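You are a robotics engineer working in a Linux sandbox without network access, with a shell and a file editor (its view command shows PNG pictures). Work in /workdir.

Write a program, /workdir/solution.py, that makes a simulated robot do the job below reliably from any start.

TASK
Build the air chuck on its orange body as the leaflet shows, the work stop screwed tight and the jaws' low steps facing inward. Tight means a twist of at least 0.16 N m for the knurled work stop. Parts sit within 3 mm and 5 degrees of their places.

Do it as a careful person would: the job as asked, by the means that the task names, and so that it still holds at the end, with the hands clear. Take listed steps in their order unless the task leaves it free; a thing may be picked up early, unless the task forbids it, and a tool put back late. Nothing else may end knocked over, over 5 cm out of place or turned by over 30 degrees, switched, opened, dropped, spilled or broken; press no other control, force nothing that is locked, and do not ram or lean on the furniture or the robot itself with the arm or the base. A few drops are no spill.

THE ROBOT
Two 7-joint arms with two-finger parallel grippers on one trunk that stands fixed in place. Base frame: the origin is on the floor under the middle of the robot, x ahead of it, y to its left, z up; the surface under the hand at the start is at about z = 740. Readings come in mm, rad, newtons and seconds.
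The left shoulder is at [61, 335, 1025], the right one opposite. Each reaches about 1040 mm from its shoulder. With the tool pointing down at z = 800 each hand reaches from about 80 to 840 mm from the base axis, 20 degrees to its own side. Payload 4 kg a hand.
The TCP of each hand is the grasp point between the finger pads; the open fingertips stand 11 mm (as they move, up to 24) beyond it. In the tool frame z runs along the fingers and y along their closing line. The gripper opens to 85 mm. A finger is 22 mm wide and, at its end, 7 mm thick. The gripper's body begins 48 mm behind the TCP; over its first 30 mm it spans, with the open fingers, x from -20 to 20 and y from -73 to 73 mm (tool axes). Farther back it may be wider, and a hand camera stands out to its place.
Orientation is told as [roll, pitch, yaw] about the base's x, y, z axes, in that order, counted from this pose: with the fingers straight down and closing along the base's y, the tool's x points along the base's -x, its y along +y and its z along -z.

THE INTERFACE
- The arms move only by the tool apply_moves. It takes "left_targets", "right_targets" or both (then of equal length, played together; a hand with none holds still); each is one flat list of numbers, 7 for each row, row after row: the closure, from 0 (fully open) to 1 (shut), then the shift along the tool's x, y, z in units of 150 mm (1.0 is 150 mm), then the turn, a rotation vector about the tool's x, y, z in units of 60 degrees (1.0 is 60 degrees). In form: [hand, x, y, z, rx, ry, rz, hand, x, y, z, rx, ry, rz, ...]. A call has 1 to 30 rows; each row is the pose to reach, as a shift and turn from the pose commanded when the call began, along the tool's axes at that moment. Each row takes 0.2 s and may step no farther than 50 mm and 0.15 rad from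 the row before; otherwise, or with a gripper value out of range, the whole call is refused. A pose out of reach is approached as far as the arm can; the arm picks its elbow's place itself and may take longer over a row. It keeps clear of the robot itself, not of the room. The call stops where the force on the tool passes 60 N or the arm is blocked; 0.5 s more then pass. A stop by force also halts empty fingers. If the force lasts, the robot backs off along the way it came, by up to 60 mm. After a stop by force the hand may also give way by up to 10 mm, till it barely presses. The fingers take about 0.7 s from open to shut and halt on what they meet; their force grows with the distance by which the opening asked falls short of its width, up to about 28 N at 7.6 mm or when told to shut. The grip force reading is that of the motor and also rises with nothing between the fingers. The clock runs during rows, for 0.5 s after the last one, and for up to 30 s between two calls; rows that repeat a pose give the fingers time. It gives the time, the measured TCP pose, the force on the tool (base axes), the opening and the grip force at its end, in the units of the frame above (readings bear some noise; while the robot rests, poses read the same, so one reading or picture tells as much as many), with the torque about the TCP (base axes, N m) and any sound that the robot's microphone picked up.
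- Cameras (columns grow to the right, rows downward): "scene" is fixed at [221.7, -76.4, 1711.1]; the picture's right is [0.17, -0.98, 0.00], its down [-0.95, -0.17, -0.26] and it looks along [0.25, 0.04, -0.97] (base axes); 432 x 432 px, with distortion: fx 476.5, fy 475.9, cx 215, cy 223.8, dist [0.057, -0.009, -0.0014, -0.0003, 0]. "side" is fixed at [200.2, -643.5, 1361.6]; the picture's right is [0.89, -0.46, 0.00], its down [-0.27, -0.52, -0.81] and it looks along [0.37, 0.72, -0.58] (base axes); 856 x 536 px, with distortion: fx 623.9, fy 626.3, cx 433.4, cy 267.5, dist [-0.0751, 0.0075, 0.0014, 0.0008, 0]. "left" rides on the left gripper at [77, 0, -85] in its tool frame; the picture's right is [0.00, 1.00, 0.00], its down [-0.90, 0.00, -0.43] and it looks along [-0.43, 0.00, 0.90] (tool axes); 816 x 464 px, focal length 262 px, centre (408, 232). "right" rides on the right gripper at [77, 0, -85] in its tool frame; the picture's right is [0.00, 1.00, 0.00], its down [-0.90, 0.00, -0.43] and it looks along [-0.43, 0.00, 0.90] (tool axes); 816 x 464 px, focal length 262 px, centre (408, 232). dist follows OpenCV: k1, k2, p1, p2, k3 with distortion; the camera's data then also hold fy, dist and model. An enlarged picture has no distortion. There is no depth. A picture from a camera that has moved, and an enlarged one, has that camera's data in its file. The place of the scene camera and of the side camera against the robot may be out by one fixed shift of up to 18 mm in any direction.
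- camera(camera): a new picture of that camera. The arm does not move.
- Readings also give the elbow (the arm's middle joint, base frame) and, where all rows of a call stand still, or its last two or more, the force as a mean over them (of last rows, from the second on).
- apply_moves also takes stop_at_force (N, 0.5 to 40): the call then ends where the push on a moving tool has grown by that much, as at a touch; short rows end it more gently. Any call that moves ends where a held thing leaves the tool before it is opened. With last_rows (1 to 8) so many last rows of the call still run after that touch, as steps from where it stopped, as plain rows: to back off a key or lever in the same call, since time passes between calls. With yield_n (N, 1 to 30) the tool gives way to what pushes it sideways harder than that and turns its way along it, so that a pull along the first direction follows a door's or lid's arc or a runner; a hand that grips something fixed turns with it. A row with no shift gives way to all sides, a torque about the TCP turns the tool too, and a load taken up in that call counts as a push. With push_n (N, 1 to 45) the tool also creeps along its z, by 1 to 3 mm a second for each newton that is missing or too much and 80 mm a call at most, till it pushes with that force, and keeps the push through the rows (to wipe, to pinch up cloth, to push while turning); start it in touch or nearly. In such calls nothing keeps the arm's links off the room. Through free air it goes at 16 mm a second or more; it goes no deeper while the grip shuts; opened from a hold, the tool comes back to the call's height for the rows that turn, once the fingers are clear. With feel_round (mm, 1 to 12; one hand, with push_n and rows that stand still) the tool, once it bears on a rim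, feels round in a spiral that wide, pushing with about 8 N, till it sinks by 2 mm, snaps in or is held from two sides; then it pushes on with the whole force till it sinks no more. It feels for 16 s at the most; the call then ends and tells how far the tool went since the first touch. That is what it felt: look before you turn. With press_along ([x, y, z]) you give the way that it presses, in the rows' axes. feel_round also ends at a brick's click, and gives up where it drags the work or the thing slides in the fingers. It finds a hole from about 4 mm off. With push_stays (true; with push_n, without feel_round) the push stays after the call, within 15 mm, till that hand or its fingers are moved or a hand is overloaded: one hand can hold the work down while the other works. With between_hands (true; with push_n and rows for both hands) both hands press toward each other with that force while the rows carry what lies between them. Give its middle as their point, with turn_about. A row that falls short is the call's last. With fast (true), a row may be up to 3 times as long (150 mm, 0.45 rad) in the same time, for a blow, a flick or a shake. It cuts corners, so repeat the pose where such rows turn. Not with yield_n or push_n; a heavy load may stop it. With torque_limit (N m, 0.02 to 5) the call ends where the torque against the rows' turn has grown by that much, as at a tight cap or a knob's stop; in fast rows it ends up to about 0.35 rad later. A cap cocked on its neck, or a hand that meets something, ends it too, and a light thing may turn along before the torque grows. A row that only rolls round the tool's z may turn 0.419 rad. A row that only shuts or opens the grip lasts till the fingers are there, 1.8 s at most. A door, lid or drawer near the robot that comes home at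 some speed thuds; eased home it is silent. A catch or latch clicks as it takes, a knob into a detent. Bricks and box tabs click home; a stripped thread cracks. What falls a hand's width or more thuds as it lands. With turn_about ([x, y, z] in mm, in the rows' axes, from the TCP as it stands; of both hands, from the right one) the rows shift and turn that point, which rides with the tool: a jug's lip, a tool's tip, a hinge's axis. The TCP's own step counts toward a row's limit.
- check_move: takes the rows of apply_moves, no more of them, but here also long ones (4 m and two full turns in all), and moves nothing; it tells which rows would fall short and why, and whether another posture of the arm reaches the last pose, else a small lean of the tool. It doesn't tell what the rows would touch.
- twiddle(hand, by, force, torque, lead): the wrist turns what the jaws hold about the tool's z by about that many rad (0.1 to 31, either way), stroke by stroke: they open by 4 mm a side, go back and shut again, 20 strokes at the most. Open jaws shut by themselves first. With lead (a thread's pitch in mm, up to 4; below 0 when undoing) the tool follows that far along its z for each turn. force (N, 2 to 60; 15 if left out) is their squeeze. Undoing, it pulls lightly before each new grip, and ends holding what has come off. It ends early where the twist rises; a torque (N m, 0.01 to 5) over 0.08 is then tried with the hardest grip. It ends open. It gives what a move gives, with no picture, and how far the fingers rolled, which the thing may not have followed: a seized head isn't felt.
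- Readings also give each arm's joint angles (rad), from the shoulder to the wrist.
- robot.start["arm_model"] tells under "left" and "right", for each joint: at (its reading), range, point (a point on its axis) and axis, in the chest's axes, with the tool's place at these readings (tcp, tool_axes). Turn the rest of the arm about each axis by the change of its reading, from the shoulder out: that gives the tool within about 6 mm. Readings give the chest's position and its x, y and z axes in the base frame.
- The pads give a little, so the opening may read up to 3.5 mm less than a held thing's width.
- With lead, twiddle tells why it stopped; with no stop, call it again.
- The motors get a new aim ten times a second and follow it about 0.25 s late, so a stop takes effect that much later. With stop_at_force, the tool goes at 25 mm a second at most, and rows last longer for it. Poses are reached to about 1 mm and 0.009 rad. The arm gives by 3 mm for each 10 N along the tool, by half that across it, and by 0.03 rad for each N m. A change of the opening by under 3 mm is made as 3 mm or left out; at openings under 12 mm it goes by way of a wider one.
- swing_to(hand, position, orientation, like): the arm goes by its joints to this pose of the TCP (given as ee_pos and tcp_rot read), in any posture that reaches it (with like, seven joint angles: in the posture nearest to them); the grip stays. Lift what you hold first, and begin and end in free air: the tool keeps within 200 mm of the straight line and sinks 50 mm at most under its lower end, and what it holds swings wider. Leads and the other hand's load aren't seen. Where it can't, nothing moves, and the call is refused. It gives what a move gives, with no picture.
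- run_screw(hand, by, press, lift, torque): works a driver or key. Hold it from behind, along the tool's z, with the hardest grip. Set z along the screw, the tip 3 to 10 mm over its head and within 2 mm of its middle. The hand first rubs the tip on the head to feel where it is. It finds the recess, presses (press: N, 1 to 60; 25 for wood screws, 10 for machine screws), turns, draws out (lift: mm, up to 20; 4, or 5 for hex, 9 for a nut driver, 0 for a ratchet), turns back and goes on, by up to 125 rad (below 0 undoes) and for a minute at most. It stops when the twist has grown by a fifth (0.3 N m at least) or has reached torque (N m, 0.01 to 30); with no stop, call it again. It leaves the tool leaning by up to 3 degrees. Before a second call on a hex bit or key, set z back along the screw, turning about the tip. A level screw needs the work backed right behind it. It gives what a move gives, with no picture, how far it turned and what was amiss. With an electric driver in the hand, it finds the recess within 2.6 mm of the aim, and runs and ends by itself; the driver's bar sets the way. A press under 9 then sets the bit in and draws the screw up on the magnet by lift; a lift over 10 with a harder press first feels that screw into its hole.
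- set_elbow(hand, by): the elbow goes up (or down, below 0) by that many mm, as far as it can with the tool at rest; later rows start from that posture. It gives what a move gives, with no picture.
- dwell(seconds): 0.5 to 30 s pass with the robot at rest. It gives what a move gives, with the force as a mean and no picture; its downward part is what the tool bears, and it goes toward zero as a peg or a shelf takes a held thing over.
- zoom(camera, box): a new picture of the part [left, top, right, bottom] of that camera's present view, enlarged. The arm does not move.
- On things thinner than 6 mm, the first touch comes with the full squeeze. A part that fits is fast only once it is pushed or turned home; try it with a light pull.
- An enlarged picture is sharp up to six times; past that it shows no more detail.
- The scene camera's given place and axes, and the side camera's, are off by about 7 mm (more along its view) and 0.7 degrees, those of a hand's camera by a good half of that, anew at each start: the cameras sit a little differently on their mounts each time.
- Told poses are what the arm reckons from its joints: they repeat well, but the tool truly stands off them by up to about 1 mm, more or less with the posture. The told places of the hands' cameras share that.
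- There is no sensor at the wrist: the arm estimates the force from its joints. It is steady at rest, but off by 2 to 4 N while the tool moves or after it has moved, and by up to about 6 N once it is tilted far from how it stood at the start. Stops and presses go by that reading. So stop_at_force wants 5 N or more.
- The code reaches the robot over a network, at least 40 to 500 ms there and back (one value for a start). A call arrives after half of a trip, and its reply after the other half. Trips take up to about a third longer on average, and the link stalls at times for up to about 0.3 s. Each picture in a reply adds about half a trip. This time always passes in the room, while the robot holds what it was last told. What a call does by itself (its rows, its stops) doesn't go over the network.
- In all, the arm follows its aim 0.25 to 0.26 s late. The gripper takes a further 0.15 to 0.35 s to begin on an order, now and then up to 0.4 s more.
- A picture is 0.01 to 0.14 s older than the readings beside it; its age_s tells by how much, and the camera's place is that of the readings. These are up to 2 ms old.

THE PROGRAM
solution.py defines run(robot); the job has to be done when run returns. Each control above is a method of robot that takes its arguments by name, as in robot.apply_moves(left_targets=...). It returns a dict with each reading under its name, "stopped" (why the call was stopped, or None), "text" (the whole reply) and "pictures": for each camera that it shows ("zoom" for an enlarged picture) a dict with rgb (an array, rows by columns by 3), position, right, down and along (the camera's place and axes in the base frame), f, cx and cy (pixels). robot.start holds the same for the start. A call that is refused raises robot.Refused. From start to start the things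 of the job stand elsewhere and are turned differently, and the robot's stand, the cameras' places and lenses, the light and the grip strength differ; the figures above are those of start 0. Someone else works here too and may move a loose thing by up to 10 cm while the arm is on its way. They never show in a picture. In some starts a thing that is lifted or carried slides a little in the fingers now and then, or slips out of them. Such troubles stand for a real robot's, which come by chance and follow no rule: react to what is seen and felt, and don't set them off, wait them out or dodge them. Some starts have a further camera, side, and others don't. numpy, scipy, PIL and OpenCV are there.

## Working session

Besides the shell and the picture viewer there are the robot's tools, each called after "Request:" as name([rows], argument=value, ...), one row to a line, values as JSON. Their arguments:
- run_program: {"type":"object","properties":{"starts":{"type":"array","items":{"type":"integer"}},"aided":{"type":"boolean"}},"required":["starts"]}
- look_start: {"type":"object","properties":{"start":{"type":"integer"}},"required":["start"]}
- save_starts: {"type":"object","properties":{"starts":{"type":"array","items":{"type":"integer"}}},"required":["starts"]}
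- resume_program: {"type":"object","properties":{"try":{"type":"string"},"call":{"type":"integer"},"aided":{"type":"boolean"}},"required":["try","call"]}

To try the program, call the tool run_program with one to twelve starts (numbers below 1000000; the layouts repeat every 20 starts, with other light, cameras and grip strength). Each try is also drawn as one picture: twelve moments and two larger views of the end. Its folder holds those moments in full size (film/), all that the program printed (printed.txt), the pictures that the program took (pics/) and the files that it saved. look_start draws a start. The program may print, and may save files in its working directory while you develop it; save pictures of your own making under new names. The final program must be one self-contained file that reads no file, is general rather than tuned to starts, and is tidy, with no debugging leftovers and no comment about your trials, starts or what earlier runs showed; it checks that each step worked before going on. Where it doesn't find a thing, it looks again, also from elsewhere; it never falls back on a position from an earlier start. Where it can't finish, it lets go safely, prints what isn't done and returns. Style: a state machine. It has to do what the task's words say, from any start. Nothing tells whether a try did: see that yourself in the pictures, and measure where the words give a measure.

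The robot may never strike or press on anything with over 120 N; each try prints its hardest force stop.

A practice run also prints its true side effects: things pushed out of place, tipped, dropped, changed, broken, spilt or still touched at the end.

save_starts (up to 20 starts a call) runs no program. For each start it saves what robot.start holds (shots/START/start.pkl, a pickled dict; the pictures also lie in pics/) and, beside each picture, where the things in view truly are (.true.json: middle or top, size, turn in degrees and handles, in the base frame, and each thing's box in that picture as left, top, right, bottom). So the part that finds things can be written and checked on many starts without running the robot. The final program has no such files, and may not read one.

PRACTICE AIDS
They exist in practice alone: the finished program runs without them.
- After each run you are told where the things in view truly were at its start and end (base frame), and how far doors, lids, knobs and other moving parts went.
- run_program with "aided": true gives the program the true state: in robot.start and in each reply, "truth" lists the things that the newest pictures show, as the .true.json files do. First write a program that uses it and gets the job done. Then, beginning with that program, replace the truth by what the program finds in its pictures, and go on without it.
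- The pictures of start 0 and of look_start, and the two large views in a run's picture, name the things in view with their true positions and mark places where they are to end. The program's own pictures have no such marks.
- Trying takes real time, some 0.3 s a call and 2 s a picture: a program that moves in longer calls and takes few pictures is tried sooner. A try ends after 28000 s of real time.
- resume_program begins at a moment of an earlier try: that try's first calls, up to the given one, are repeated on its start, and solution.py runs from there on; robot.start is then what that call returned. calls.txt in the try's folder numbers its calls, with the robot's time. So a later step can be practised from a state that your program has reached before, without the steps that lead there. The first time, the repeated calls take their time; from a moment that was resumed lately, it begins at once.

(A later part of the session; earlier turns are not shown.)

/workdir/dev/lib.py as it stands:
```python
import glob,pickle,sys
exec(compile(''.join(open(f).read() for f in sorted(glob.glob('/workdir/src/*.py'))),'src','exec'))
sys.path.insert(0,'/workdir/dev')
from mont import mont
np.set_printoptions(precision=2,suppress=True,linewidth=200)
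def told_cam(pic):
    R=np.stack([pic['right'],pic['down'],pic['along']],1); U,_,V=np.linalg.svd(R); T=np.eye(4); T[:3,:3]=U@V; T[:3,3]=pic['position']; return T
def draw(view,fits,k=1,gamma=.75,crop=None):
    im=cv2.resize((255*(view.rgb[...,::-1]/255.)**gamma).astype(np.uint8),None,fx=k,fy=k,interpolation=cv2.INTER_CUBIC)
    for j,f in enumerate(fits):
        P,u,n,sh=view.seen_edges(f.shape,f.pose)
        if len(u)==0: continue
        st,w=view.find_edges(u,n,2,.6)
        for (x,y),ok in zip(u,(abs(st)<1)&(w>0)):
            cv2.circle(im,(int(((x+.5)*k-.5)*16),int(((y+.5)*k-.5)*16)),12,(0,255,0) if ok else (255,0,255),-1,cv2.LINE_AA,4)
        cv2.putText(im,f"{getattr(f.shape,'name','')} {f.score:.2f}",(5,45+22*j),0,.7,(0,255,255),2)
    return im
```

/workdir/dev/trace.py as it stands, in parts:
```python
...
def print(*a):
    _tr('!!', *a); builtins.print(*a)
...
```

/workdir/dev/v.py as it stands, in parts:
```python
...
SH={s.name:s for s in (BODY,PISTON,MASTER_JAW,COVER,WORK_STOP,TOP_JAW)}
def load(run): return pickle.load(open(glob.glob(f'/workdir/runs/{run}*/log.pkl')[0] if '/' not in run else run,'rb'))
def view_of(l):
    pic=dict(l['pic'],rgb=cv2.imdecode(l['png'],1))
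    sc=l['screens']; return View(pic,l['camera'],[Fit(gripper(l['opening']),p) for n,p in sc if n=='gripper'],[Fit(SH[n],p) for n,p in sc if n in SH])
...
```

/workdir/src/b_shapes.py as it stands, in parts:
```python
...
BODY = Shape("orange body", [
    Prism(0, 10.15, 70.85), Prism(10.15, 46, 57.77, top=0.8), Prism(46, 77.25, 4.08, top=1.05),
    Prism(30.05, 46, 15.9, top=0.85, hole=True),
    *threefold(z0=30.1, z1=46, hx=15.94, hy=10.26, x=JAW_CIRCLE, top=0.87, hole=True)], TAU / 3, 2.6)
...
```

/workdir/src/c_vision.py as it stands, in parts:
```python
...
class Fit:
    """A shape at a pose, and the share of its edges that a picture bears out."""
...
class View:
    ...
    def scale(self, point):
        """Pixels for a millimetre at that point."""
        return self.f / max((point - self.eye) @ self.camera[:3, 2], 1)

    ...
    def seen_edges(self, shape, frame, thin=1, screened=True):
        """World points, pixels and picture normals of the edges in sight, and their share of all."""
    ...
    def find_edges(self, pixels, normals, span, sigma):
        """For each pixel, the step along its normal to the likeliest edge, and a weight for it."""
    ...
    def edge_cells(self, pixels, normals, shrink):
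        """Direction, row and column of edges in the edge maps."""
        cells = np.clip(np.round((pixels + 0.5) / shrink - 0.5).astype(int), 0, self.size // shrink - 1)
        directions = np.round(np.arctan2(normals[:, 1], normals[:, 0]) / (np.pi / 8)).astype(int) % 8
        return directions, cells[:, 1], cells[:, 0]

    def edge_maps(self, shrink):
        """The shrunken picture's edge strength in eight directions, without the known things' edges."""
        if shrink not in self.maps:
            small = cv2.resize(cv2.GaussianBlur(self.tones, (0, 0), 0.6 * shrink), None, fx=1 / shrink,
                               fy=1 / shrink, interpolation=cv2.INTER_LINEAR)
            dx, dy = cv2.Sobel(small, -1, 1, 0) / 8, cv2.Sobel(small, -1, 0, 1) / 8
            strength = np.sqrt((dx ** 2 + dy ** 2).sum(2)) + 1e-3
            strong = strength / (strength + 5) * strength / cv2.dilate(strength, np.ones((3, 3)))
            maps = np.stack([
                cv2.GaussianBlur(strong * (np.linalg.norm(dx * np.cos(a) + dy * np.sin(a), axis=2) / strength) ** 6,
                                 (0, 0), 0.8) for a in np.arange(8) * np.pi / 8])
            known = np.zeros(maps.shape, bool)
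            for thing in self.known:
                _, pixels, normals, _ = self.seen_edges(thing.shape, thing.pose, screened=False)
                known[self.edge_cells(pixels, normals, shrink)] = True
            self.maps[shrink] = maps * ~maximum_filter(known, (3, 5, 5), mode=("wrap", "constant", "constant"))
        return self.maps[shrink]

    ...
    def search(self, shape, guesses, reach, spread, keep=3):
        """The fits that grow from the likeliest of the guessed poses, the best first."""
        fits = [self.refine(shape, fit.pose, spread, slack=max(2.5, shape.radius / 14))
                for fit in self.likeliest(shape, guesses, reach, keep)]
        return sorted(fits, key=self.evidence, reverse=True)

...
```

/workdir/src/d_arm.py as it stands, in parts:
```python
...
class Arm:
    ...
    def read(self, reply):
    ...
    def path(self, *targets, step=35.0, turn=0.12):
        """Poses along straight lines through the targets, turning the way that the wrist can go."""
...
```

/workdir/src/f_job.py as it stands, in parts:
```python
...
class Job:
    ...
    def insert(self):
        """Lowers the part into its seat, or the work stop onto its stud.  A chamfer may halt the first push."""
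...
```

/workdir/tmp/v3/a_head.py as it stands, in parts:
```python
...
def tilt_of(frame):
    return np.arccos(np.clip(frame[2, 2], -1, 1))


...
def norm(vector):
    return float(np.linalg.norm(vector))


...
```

```bash
cd /workdir && n=$(grep -n "== screw" runs/017_start19/trace.txt | head -1 | cut -d: -f1); sed -n "$((n+60)),\$p" runs/017_start19/trace.txt | grep -E "^==|^!!|work stop 0\.[6-9]|work stop 0\.5[5-9]" | cut -c1-200 | awk '!seen[substr($0,1,24)]++ || /^==|^!!/' | head -120
```

```text
      #57 work stop 0.57 ev114 [ 494.73 -509.01  750.07] yaw 178.2 tilt 102.6
      #57 work stop 0.56 ev107 [ 494.73 -508.88  751.05] yaw -6.6 tilt 90.1
      #57 work stop 0.58 ev119 [ 493.01 -508.23  753.52] yaw 45.7 tilt 78.2
      #57 work stop 0.62 ev135 [ 495.01 -510.95  742.25] yaw 176.3 tilt 88.5
      #57 work stop 0.63 ev136 [ 492.82 -504.94  765.83] yaw 138.1 tilt 90.0
      #61 work stop 0.57 ev108 [ 541.2  -512.82  754.31] yaw 0.9 tilt 88.4
      #61 work stop 0.60 ev125 [ 541.2  -511.37  753.68] yaw 1.1 tilt 88.6
      #61 work stop 0.59 ev121 [ 541.25 -512.46  752.62] yaw 1.0 tilt 88.6
      #61 work stop 0.55 ev102 [ 541.72 -496.75  755.11] yaw 35.0 tilt 83.4
      #62 work stop 0.55 ev95 [ 496.82 -496.96  754.89] yaw 178.3 tilt 88.8
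      #62 work stop 0.61 ev127 [ 496.79 -498.09  752.66] yaw -1.6 tilt 89.3
      #62 work stop 0.63 ev142 [ 496.12 -512.69  739.38] yaw -0.9 tilt 88.4
      #64 work stop 0.59 ev118 [ 545.23 -491.56  760.98] yaw 156.0 tilt 99.2
      #64 work stop 0.56 ev105 [ 544.82 -488.17  764.77] yaw 155.6 tilt 99.6
      #66 work stop 0.56 ev106 [ 494.5  -494.75  757.22] yaw -6.3 tilt 90.2
      #66 work stop 0.59 ev120 [ 494.45 -494.87  757.11] yaw -46.3 tilt 90.4
      #66 work stop 0.58 ev114 [ 494.53 -494.54  757.49] yaw -26.3 tilt 90.1
      #66 work stop 0.55 ev102 [ 495.   -500.63  750.65] yaw 175.0 tilt 82.0
      #66 work stop 0.62 ev128 [ 493.33 -509.5   742.76] yaw -2.8 tilt 90.0
      #69 work stop 0.55 ev94 [634.37 -39.47 755.69] yaw -86.4 tilt 104.1
      #69 work stop 0.58 ev100 [636.   -38.44 754.18] yaw -84.7 tilt 105.9
      #73 work stop 0.55 ev95 [605.76  94.2  764.45] yaw 113.9 tilt 101.4
      #73 work stop 0.61 ev124 [601.06  92.47 768.67] yaw 113.9 tilt 103.8
      #73 work stop 0.59 ev111 [608.79  93.24 758.03] yaw 113.5 tilt 104.2
      #73 work stop 0.58 ev111 [610.26  94.61 764.04] yaw 126.5 tilt 103.9
      #73 work stop 0.57 ev104 [608.51  94.73 765.36] yaw 166.3 tilt 103.0
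      #73 work stop 0.62 ev127 [607.92  94.04 762.55] yaw -66.8 tilt 103.6
== choose  cpu 161
== pick ('left', 'work stop', None, 'cost 4.2 margin 2.8 w 32 slants 6 7') cpu 169
!! Setback in pick: the work stop is no longer where it was
== recover  cpu 172
== survey  cpu 172
      #77 work stop 0.56 ev106 [599.96  87.28 782.59] yaw 115.3 tilt 104.0
      #77 work stop 0.55 ev100 [595.59  86.33 762.86] yaw -57.3 tilt 76.1
      #77 work stop 0.58 ev115 [599.42  86.57 779.15] yaw 157.5 tilt 104.2
      #77 work stop 0.61 ev118 [597.61  83.77 759.36] yaw -56.4 tilt 105.2
      #78 work stop 0.59 ev116 [595.4   86.53 765.99] yaw -57.0 tilt 76.6
      #78 work stop 0.55 ev96 [595.82  86.37 760.92] yaw -55.9 tilt 76.0
      #78 work stop 0.58 ev109 [593.99  85.65 780.95] yaw 87.7 tilt 98.2
      #78 work stop 0.56 ev101 [594.58  85.46 777.37] yaw 88.3 tilt 98.2
== choose  cpu 198
== pick ('left', 'work stop', None, 'cost 4.4 margin 2.0 w 32 slants 6 8') cpu 206
!! Setback in pick: the work stop is no longer where it was
== recover  cpu 209
== survey  cpu 209
      #82 work stop 0.55 ev100 [594.16  86.02 770.23] yaw -57.2 tilt 76.9
      #82 work stop 0.57 ev103 [596.2   87.32 785.33] yaw 111.2 tilt 94.6
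      #82 work stop 0.56 ev99 [596.52  87.51 785.01] yaw 70.4 tilt 94.6
      #84 work stop 0.56 ev100 [587.93  81.16 784.75] yaw 124.5 tilt 97.5
      #86 work stop 0.60 ev128 [ 491.4  -505.5   755.68] yaw 178.9 tilt 100.3
      #86 work stop 0.62 ev139 [ 489.79 -503.64  759.48] yaw 179.2 tilt 100.4
      #86 work stop 0.59 ev135 [ 492.6  -510.97  745.89] yaw 0.5 tilt 86.9
      #86 work stop 0.58 ev128 [ 493.02 -510.89  746.07] yaw -1.3 tilt 85.6
      #89 work stop 0.57 ev114 [ 588.41 -490.37  756.92] yaw -24.9 tilt 85.4
      #90 work stop 0.57 ev108 [ 541.11 -488.66  766.17] yaw -1.5 tilt 85.8
      #90 work stop 0.60 ev117 [ 541.04 -491.67  760.11] yaw -39.8 tilt 92.0
      #90 work stop 0.58 ev111 [ 541.05 -492.14  759.61] yaw 140.4 tilt 92.3
      #91 work stop 0.59 ev120 [ 497.09 -494.23  757.03] yaw 178.4 tilt 89.3
      #91 work stop 0.61 ev133 [ 496.94 -496.11  755.23] yaw -140.9 tilt 88.7
      #91 work stop 0.58 ev116 [ 496.92 -497.98  755.75] yaw -160.7 tilt 88.5
      #92 work stop 0.55 ev105 [ 588.67 -492.56  761.93] yaw -3.3 tilt 76.8
      #95 work stop 0.55 ev99 [ 495.14 -492.58  761.58] yaw -5.2 tilt 89.6
      #97 work stop 0.55 ev97 [635.52 -40.84 763.4 ] yaw -81.0 tilt 105.1
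      #97 work stop 0.57 ev103 [636.61 -39.89 758.4 ] yaw -43.4 tilt 103.2
      #102 work stop 0.57 ev107 [616.23  96.22 763.06] yaw 101.5 tilt 102.3
      #102 work stop 0.60 ev114 [593.68  87.34 767.07] yaw 126.7 tilt 104.7
== choose  cpu 349
== pick ('left', 'work stop', None, 'cost 4.8 margin 3.4 w 32 slants 0 15') cpu 360
!! Setback in pick: the work stop is no longer where it was
== recover  cpu 363
== survey  cpu 363
      #106 work stop 0.55 ev99 [594.79  86.4  763.79] yaw -57.5 tilt 76.3
      #106 work stop 0.62 ev127 [596.84  83.63 761.2 ] yaw -36.9 tilt 105.1
== choose  cpu 375
== pick ('left', 'work stop', None, 'cost 4.4 margin 2.0 w 32 slants 6 7') cpu 383
!! Setback in pick: the work stop is no longer where it was
== recover  cpu 386
== survey  cpu 386
      #110 work stop 0.61 ev110 [596.89  86.29 753.29] yaw -57.9 tilt 77.1
      #110 work stop 0.58 ev114 [595.89  84.97 783.6 ] yaw 79.6 tilt 103.8
== choose  cpu 400
== pick ('right', 'work stop', None, 'cost 4.2 margin 4.2 w 32 slants 53 53') cpu 411
!! Setback in pick: the work stop is no longer where it was
== recover  cpu 413
== survey  cpu 413
      #119 work stop 0.60 ev115 [ 830.75 -187.97  756.5 ] yaw 86.4 tilt 91.9
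      #122 work stop 0.55 ev80 [ 494.78 -493.33  759.17] yaw -5.8 tilt 88.4
      #122 work stop 0.61 ev122 [ 495.01 -495.37  759.11] yaw 175.5 tilt 88.2
      #123 work stop 0.57 ev121 [ 588.04 -490.17  756.76] yaw 15.4 tilt 85.9
      #124 work stop 0.55 ev97 [ 540.88 -504.09  759.34] yaw 179.9 tilt 92.7
      #125 work stop 0.57 ev109 [ 497.47 -493.17  759.52] yaw 176.6 tilt 91.2
      #128 work stop 0.56 ev101 [634.47 -41.12 764.37] yaw 97.2 tilt 105.9
== choose  cpu 529
== pick ('right', 'work stop', None, 'cost 4.9 margin 2.0 w 32 slants 1 15') cpu 536
!! Setback in pick: the work stop is no longer where it was
== recover  cpu 540
== survey  cpu 540
      #132 work stop 0.58 ev107 [726.18 -75.67 760.64] yaw -105.9 tilt 91.2
      #135 work stop 0.57 ev111 [ 588.37 -483.39  758.71] yaw -0.9 tilt 87.2
      #136 work stop 0.55 ev97 [ 544.36 -496.52  757.2 ] yaw 177.8 tilt 91.1
      #137 work stop 0.59 ev129 [ 588.93 -506.48  744.69] yaw 1.1 tilt 87.8
      #137 work stop 0.60 ev132 [ 588.45 -494.82  751.97] yaw 41.3 tilt 87.9
      #141 work stop 0.85 ev253 [634.87  30.   824.61] yaw -0.0 tilt 0.3
      #141 work stop 0.62 ev176 [634.84  30.01 827.57] yaw -122.4 tilt 179.8
== choose  cpu 635
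== pick ('left', 'work stop', 0, 'cost 4.4 margin 5.6 w 32 slants 0 0') cpu 636
      #142 work stop 0.77 ev212 [634.97  29.98 823.15] yaw 110.3 tilt 0.2
== screw  cpu 637
== release  cpu 637
== check  cpu 637
      #143 work stop 0.77 ev205 [634.9   30.18 819.9 ] yaw 110.3 tilt 0.3
== choose  cpu 638
== pick ('left', 'work stop', 0, 'cost 6.8 margin 3.2 w 32 slants 0 0') cpu 638
      #144 work stop 0.80 ev222 [634.94  29.85 819.91] yaw 110.3 tilt 0.1
== screw  cpu 640
== release  cpu 640
== check  cpu 640
      #145 work stop 0.79 ev218 [634.7   29.97 817.26] yaw 110.3 tilt 0.3
== choose  cpu 640
== pick ('left', 'top jaw', 1, 'cost 2.7 margin 6.0 w 18 slants 0 0') cpu 641
```

```bash
cd /workdir && cat dev/v.py; python3 dev/v.py 017_start19 52 54 55 56
```

```text
"""usage: v.py RUN idx... [-a all fits] [-n no overlay] [-s scale] [-c cols]"""
from lib import *
SH={s.name:s for s in (BODY,PISTON,MASTER_JAW,COVER,WORK_STOP,TOP_JAW)}
def load(run): return pickle.load(open(glob.glob(f'/workdir/runs/{run}*/log.pkl')[0] if '/' not in run else run,'rb'))
def view_of(l):
    pic=dict(l['pic'],rgb=cv2.imdecode(l['png'],1))
    sc=l['screens']; return View(pic,l['camera'],[Fit(gripper(l['opening']),p) for n,p in sc if n=='gripper'],[Fit(SH[n],p) for n,p in sc if n in SH])
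if __name__=='__main__':
    a=sys.argv[1:]; opt=lambda k,d:(type(d)(a[a.index(k)+1]) if k in a else d)
    sc,cols=opt('-s',1.0),opt('-c',2); ims=[]; L=None
    for i,x in enumerate(a):
        if x[0]=='-' or a[i-1] in('-s','-c'): continue
        if not x.isdigit(): L=load(x); run=x; continue
        l=L[int(x)]; v=view_of(l)
        fs=[Fit(SH[n] if n in SH else finger_pads(85),p,s) for n,p,s,_ in l['fits'] if n in SH or n=='pads']
        if fs and '-a' not in a: fs=[max(fs,key=v.evidence)]
        im=draw(v,[] if '-n' in a else fs); cv2.putText(im,f"{run} #{x} {l['state']} {l['arm']}",(5,20),0,.6,(255,255,0),2); ims.append(im)
    mont(ims,'/workdir/tmp/m.png',cols,sc)
```

```bash
cd /workdir && grep -n -E "#(5[0-9]|7[0-3]) " runs/017_start19/trace.txt | awk '{print $2,$3,$4}' | uniq -c | head -40; python3 - <<'E'
import sys; sys.path.insert(0,'dev')
from v import *
L=load('017_start19')
for i in range(49,143):
    l=L[i]; print(i,l['state'],l['arm'],l['tool'][:3,3].round(),'f%.0f'%l['pic']['f'],len(l['fits']),end=' | ')
    if i%3==0: print()
E
```

```text
      2 #50 work stop
      9 #53 work stop
      6 #54 work stop
      2 #55 work stop
      1 #57 piston 0.23
      1 #57 master jaw
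      1 #57 work stop
      1 #57 top jaw
     10 #57 work stop
      1 #59 piston 0.25
      1 #59 master jaw
      1 #59 work stop
      1 #59 top jaw
      2 #59 work stop
      4 #70 work stop
     10 #73 work stop
49 check left [634.  30. 862.] f1337 1 | 50 pick left [635.  30. 867.] f1337 2 | 51 survey left [ 632.   33. 1051.] f262 0 | 
52 survey left [ 632.   33. 1051.] f677 0 | 53 survey left [ 632.   33. 1051.] f1560 9 | 54 survey left [ 632.   33. 1051.] f1560 6 | 
55 survey left [ 632.   33. 1051.] f1574 2 | 56 survey right [ 399. -400. 1030.] f262 0 | 57 survey right [ 399. -400. 1030.] f1255 14 | 
58 survey right [ 590. -150. 1051.] f262 0 | 59 survey right [ 590. -150. 1051.] f1574 6 | 60 survey right [ 590. -150. 1051.] f1560 6 | 
61 survey right [ 590. -150. 1051.] f1540 12 | 62 survey right [ 590. -150. 1051.] f1466 12 | 63 survey right [ 590. -150. 1051.] f1574 12 | 
64 survey right [ 590. -150. 1051.] f1551 14 | 65 survey right [ 590. -150. 1051.] f1574 9 | 66 survey right [ 590. -150. 1051.] f1466 14 | 
67 survey right [ 590. -150. 1051.] f699 0 | 68 survey right [ 590. -150. 1051.] f1574 7 | 69 survey right [ 590. -150. 1051.] f1560 8 | 
70 survey right [ 590. -150. 1051.] f1574 4 | 71 survey left [ 589.  149. 1050.] f262 0 | 72 survey left [ 589.  149. 1050.] f718 0 | 
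73 survey left [ 589.  149. 1050.] f1560 10 | 74 pick left [605. 100. 819.] f1399 3 | 75 survey left [ 605.   99. 1050.] f262 0 | 
76 survey left [ 605.   99. 1050.] f703 0 | 77 survey left [ 605.   99. 1050.] f1574 7 | 78 survey left [ 605.   99. 1050.] f1560 12 | 
79 pick left [594.  89. 821.] f1399 3 | 80 survey left [ 593.   88. 1050.] f262 0 | 81 survey left [ 593.   88. 1050.] f716 0 | 
82 survey left [ 593.   88. 1050.] f1560 7 | 83 survey left [ 593.   88. 1050.] f1560 7 | 84 survey left [ 593.   88. 1050.] f1560 7 | 
85 survey right [ 400. -399. 1031.] f262 0 | 86 survey right [ 400. -399. 1031.] f1560 10 | 87 survey right [ 589. -150. 1051.] f262 0 | 
88 survey right [ 589. -150. 1051.] f1574 8 | 89 survey right [ 589. -150. 1051.] f1574 10 | 90 survey right [ 589. -150. 1051.] f1540 13 | 
91 survey right [ 589. -150. 1051.] f1466 13 | 92 survey right [ 589. -150. 1051.] f1574 11 | 93 survey right [ 589. -150. 1051.] f1551 12 | 
94 survey right [ 589. -150. 1051.] f1574 5 | 95 survey right [ 589. -150. 1051.] f1449 11 | 96 survey right [ 589. -150. 1051.] f702 0 | 
97 survey right [ 589. -150. 1051.] f1560 6 | 98 survey right [ 589. -150. 1051.] f1574 7 | 99 survey right [ 589. -150. 1051.] f1574 3 | 
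100 survey left [ 590.  149. 1050.] f262 0 | 101 survey left [ 590.  149. 1050.] f716 0 | 102 survey left [ 590.  149. 1050.] f1574 8 | 
103 pick left [590.  90. 820.] f1381 3 | 104 survey left [ 590.   90. 1050.] f262 0 | 105 survey left [ 590.   90. 1050.] f718 0 | 
106 survey left [ 590.   90. 1050.] f1574 8 | 107 pick left [593.  89. 819.] f1399 3 | 108 survey left [ 593.   89. 1051.] f262 0 | 
109 survey left [ 593.   89. 1051.] f716 0 | 110 survey left [ 593.   89. 1051.] f1574 9 | 111 pick right [576.  98. 833.] f1408 2 | 
112 survey right [ 576.   98. 1051.] f262 0 | 113 survey right [ 576.   98. 1051.] f680 0 | 114 survey right [ 576.   98. 1051.] f1560 7 | 
115 survey right [ 576.   98. 1051.] f1560 10 | 116 survey right [ 576.   98. 1051.] f1560 2 | 117 survey left [ 400.  400. 1030.] f262 0 | 
118 survey right [ 590. -150. 1051.] f262 0 | 119 survey right [ 590. -150. 1051.] f1560 7 | 120 survey right [ 590. -150. 1051.] f1574 8 | 
121 survey right [ 590. -150. 1051.] f1551 11 | 122 survey right [ 590. -150. 1051.] f1466 13 | 123 survey right [ 590. -150. 1051.] f1574 14 | 
124 survey right [ 590. -150. 1051.] f1560 12 | 125 survey right [ 590. -150. 1051.] f1466 12 | 126 survey right [ 590. -150. 1051.] f699 0 | 
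127 survey right [ 590. -150. 1051.] f1560 7 | 128 survey right [ 590. -150. 1051.] f1574 9 | 129 pick right [635. -43. 820.] f1321 4 | 
130 survey right [ 635.  -43. 1051.] f262 0 | 131 survey right [ 635.  -43. 1051.] f1484 10 | 132 survey right [ 635.  -43. 1051.] f1574 6 | 
133 survey right [ 635.  -43. 1051.] f1560 7 | 134 survey right [ 635.  -43. 1051.] f1560 6 | 135 survey right [ 635.  -43. 1051.] f1466 11 | 
136 survey right [ 635.  -43. 1051.] f1367 11 | 137 survey right [ 635.  -43. 1051.] f1466 14 | 138 survey right [ 635.  -43. 1051.] f658 0 | 
139 survey right [ 635.  -43. 1051.] f1574 6 | 140 survey right [ 635.  -43. 1051.] f1560 8 | 141 survey right [ 635.  -43. 1051.] f1560 13 | 
142 pick left [635.  30. 869.] f1323 2 | 
```

View /workdir/tmp/m.png

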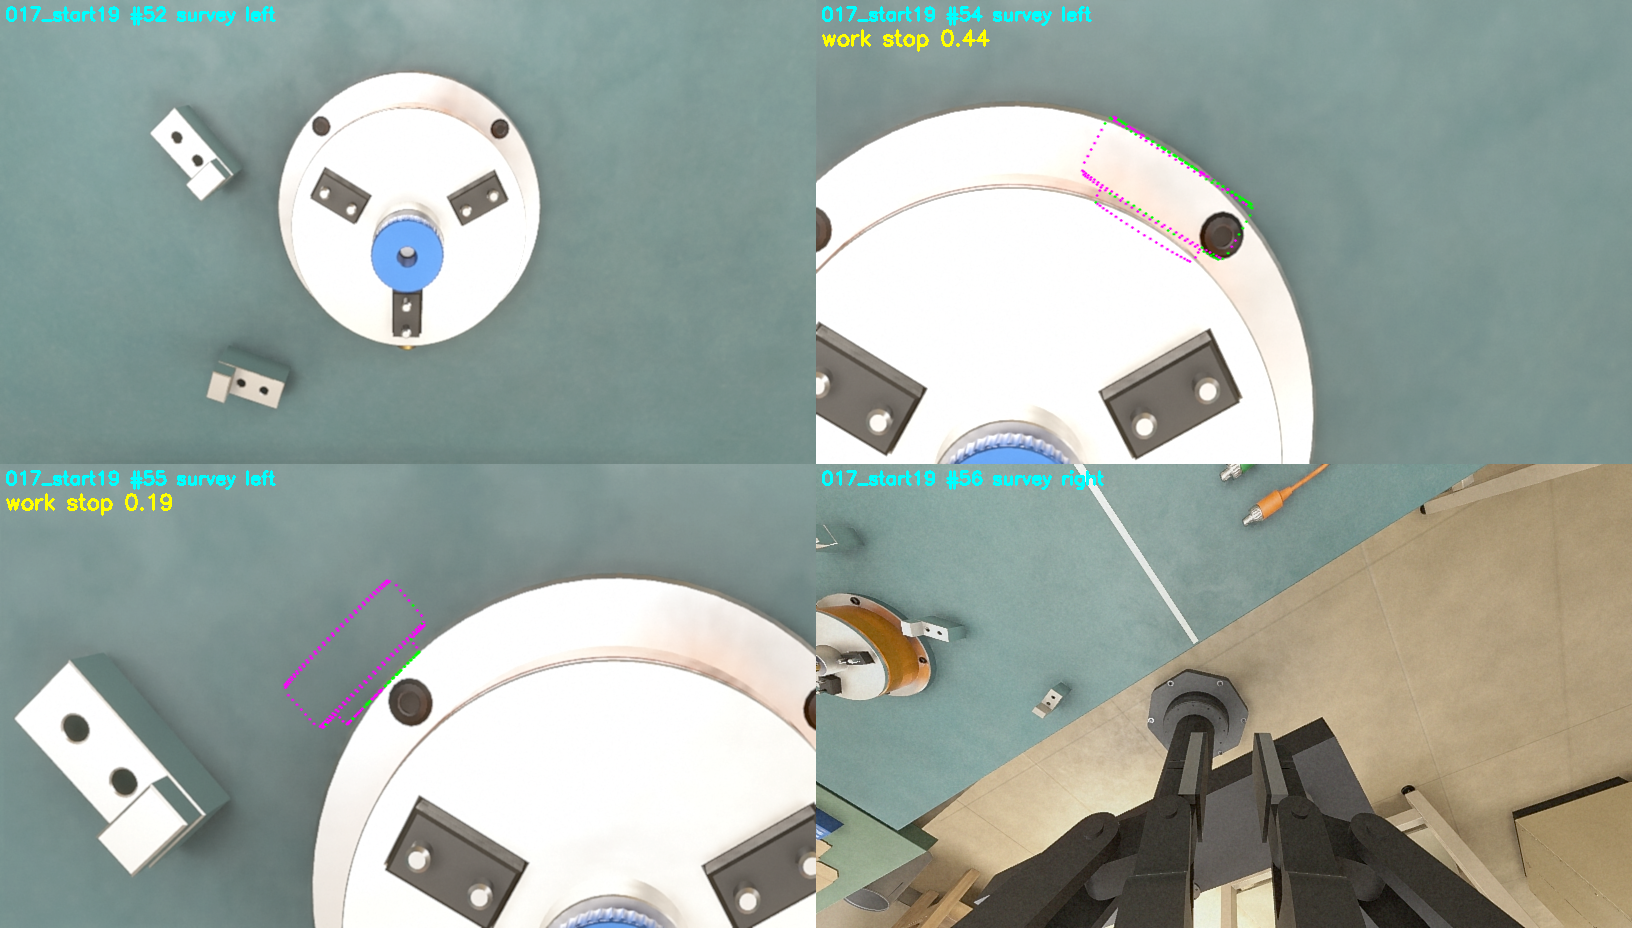

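```bash
cd /workdir && cat > dev/t20.py <<'E'
"""novelty of accepted fits in logged survey views"""
from v import *
def known_edges(v,shrink,size):
    known=np.zeros((8,*(v.size[::-1]//shrink+1)),bool)
    for thing in v.known:
        _,p,n,_=v.seen_edges(thing.shape,thing.pose,screened=False)
        known[v.edge_cells(p,n,shrink)]=True
    return maximum_filter(known,size,mode=("wrap","constant","constant"))
def novelty(v,f,k,size):
    shrink=max(1,round(k*v.scale(f.middle)))
    _,p,n,share=v.seen_edges(f.shape,f.pose)
    new=~known_edges(v,shrink,size)[v.edge_cells(p,n,shrink)]
    step,w=v.find_edges(p,n,2,.6); ok=(abs(step)<1)*np.minimum(1,2*w)
    return ok[new].mean() if new.any() else 0,new.mean()
for run in sys.argv[1:]:
  for d in sorted(glob.glob(f'runs/{run}*/log.pkl')):
    L=load(d)
    for i,l in enumerate(L):
        if l['state']!='survey' or not l['fits']: continue
        body=[p for n,p in l['screens'] if n==BODY.name]
        if not body: continue
        fs=[Fit(SH[n],p,s) for n,p,s,_ in l['fits'] if n in SH and s>.5]
        fs=[f for f in fs if norm((f.middle-body[0][:3,3])[:2])<105]
        if not fs: continue
        v=view_of(l); f=max(fs,key=v.evidence)
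        if f.score<.55: continue
        nxt=next((m for m in L[i+1:] if m['state']=='pick' and m['fits'] and m['fits'][0][0]==f.shape.name),None)
        conf=[s for n,p,s,_ in nxt['fits'] if norm(Fit(SH[n],p).middle-f.middle)<12] if nxt else []
        print(d.split('/')[1],i,f.shape.name,'%.2f'%f.score,'nov %.2f share %.2f'%novelty(v,f,1,(3,5,5)),'| %.2f %.2f'%novelty(v,f,.8,(3,3,3)),'r%.0f tilt%.0f'%(norm((f.middle-body[0][:3,3])[:2]),np.degrees(tilt_of(f.pose))),'pick %.2f'%max(conf+[0]),flush=True)
E
python3 dev/t20.py 017 014_start1 > tmp/a0.txt & python3 dev/t20.py 014_start2 014_start4 013 012 015 011 > tmp/a1.txt; wait; cat tmp/a0.txt tmp/a1.txt | sort -k6,6 -t' ' | awk '{print}' | python3 -c "
import sys,re
L=sys.stdin.read().strip().split('\n')
L.sort(key=lambda l: float(re.search(r'nov (\S+)',l)[1]))
print(len(L)); print('\n'.join(L))"
```

```text
60
014_start2 291 master jaw 0.62 nov 0.26 share 0.43 | 0.37 0.59 r40 tilt100 pick 0.30
014_start2 157 master jaw 0.64 nov 0.27 share 0.42 | 0.41 0.61 r42 tilt101 pick 0.40
014_start2 162 master jaw 0.66 nov 0.27 share 0.29 | 0.56 0.60 r48 tilt161 pick 0.14
014_start2 658 master jaw 0.61 nov 0.28 share 0.41 | 0.42 0.67 r39 tilt103 pick 0.41
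014_start2 358 master jaw 0.61 nov 0.29 share 0.42 | 0.39 0.62 r41 tilt96 pick 0.00
011_start1 159 master jaw 0.55 nov 0.47 share 0.61 | 0.51 0.74 r43 tilt96 pick 0.24
014_start14 140 master jaw 0.65 nov 0.47 share 0.53 | 0.54 0.75 r48 tilt166 pick 0.00
017_start19 82 work stop 0.57 nov 0.48 share 0.68 | 0.57 0.94 r69 tilt95 pick 0.00
014_start2 296 master jaw 0.70 nov 0.51 share 0.31 | 0.58 0.56 r46 tilt166 pick 0.17
014_start2 425 master jaw 0.57 nov 0.53 share 0.24 | 0.50 0.37 r23 tilt110 pick 0.00
017_start19 84 work stop 0.56 nov 0.53 share 0.67 | 0.55 0.88 r68 tilt97 pick 0.00
017_start19 78 work stop 0.59 nov 0.54 share 0.72 | 0.56 0.88 r68 tilt77 pick 0.04
014_start14 171 master jaw 0.67 nov 0.55 share 0.26 | 0.66 0.61 r37 tilt137 pick 0.30
017_start19 97 work stop 0.57 nov 0.55 share 0.87 | 0.57 1.00 r71 tilt103 pick 0.00
011_start1 168 master jaw 0.59 nov 0.56 share 0.67 | 0.55 0.81 r42 tilt95 pick 0.80
014_start2 227 master jaw 0.60 nov 0.57 share 0.38 | 0.50 0.69 r23 tilt121 pick 0.00
014_start2 559 master jaw 0.63 nov 0.58 share 0.46 | 0.49 0.64 r25 tilt131 pick 0.00
017_start19 69 work stop 0.58 nov 0.58 share 0.91 | 0.58 1.00 r69 tilt106 pick 0.00
014_start14 41 master jaw 0.58 nov 0.59 share 0.85 | 0.59 0.95 r33 tilt127 pick 0.45
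017_start19 106 work stop 0.62 nov 0.59 share 0.72 | 0.63 0.98 r65 tilt105 pick 0.13
017_start19 128 work stop 0.59 nov 0.59 share 0.96 | 0.59 1.00 r72 tilt106 pick 0.25
017_start19 110 work stop 0.59 nov 0.60 share 0.72 | 0.59 0.89 r68 tilt98 pick 0.18
011_start1 149 master jaw 0.57 nov 0.61 share 0.67 | 0.61 0.81 r43 tilt94 pick 0.28
017_start19 102 work stop 0.62 nov 0.62 share 0.72 | 0.63 0.85 r70 tilt105 pick 0.07
017_start19 77 work stop 0.61 nov 0.62 share 0.71 | 0.60 0.99 r65 tilt105 pick 0.04
014_start13 85 top jaw 0.63 nov 0.63 share 1.00 | 0.63 1.00 r87 tilt0 pick 0.87
011_start1 89 piston 0.68 nov 0.64 share 0.69 | 0.66 0.77 r36 tilt62 pick 0.83
011_start1 128 master jaw 0.63 nov 0.64 share 0.65 | 0.64 0.81 r43 tilt94 pick 0.36
014_start14 61 master jaw 0.69 nov 0.64 share 0.82 | 0.67 0.89 r32 tilt129 pick 0.39
014_start2 492 master jaw 0.58 nov 0.64 share 0.33 | 0.50 0.60 r26 tilt120 pick 0.00
011_start1 118 master jaw 0.65 nov 0.65 share 0.68 | 0.65 0.75 r43 tilt95 pick 0.29
017_start19 73 work stop 0.62 nov 0.65 share 0.77 | 0.62 0.96 r69 tilt104 pick 0.10
014_start14 212 top jaw 0.67 nov 0.67 share 1.00 | 0.67 1.00 r103 tilt90 pick 0.00
014_start15 78 work stop 0.78 nov 0.75 share 0.80 | 0.78 0.98 r33 tilt90 pick 0.92
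012_start5 130 top jaw 0.79 nov 0.79 share 1.00 | 0.79 1.00 r99 tilt102 pick 0.00
011_start1 232 cover 0.81 nov 0.81 share 0.45 | 0.81 0.72 r4 tilt19 pick 0.78
011_start1 139 master jaw 0.80 nov 0.81 share 0.63 | 0.81 0.81 r42 tilt94 pick 0.00
011_start1 113 master jaw 0.85 nov 0.85 share 0.71 | 0.87 0.82 r43 tilt94 pick 0.29
011_start1 108 master jaw 0.86 nov 0.86 share 0.71 | 0.87 0.82 r43 tilt94 pick 0.29
014_start14 255 top jaw 0.84 nov 0.86 share 0.85 | 0.86 0.92 r46 tilt0 pick 0.91
014_start15 51 master jaw 0.86 nov 0.86 share 0.86 | 0.85 0.94 r28 tilt0 pick 0.92
014_start16 69 master jaw 0.86 nov 0.86 share 0.97 | 0.86 0.99 r56 tilt0 pick 0.93
014_start4 83 cover 0.88 nov 0.88 share 1.00 | 0.88 1.00 r99 tilt27 pick 0.79
017_start19 141 work stop 0.88 nov 0.88 share 0.31 | 0.89 0.61 r1 tilt0 pick 0.79
014_start14 236 top jaw 0.90 nov 0.89 share 0.85 | 0.90 0.91 r39 tilt0 pick 0.92
014_start14 71 master jaw 0.86 nov 0.90 share 0.50 | 0.88 0.76 r42 tilt38 pick 0.94
014_start14 28 piston 0.92 nov 0.91 share 0.86 | 0.92 0.96 r22 tilt0 pick 0.94
014_start15 113 top jaw 0.90 nov 0.91 share 0.95 | 0.90 0.97 r95 tilt89 pick 0.88
013_start6 29 master jaw 0.92 nov 0.92 share 1.00 | 0.92 1.00 r88 tilt0 pick 0.00
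012_start4 37 piston 0.93 nov 0.93 share 1.00 | 0.93 1.00 r105 tilt105 pick 0.86
014_start15 28 piston 0.93 nov 0.93 share 0.90 | 0.93 0.97 r30 tilt0 pick 0.92
014_start15 102 top jaw 0.93 nov 0.94 share 0.92 | 0.93 0.98 r56 tilt90 pick 0.95
012_start5 12 master jaw 0.95 nov 0.95 share 1.00 | 0.95 1.00 r103 tilt0 pick 0.98
013_start5 12 master jaw 0.95 nov 0.95 share 1.00 | 0.95 1.00 r103 tilt0 pick 0.97
012_start5 49 master jaw 0.89 nov 0.96 share 0.58 | 0.92 0.71 r37 tilt73 pick 0.95
014_start15 21 master jaw 0.96 nov 0.96 share 0.96 | 0.96 1.00 r86 tilt0 pick 0.00
014_start15 42 master jaw 0.96 nov 0.96 share 0.96 | 0.96 1.00 r86 tilt0 pick 0.00
014_start15 5 master jaw 0.96 nov 0.96 share 0.98 | 0.96 0.99 r87 tilt0 pick 0.00
012_start5 66 master jaw 0.96 nov 0.97 share 0.61 | 0.97 0.69 r39 tilt57 pick 0.94
017_start18 60 work stop 0.86 nov 1.00 share 0.13 | 0.94 0.47 r0 tilt0 pick 0.87
```

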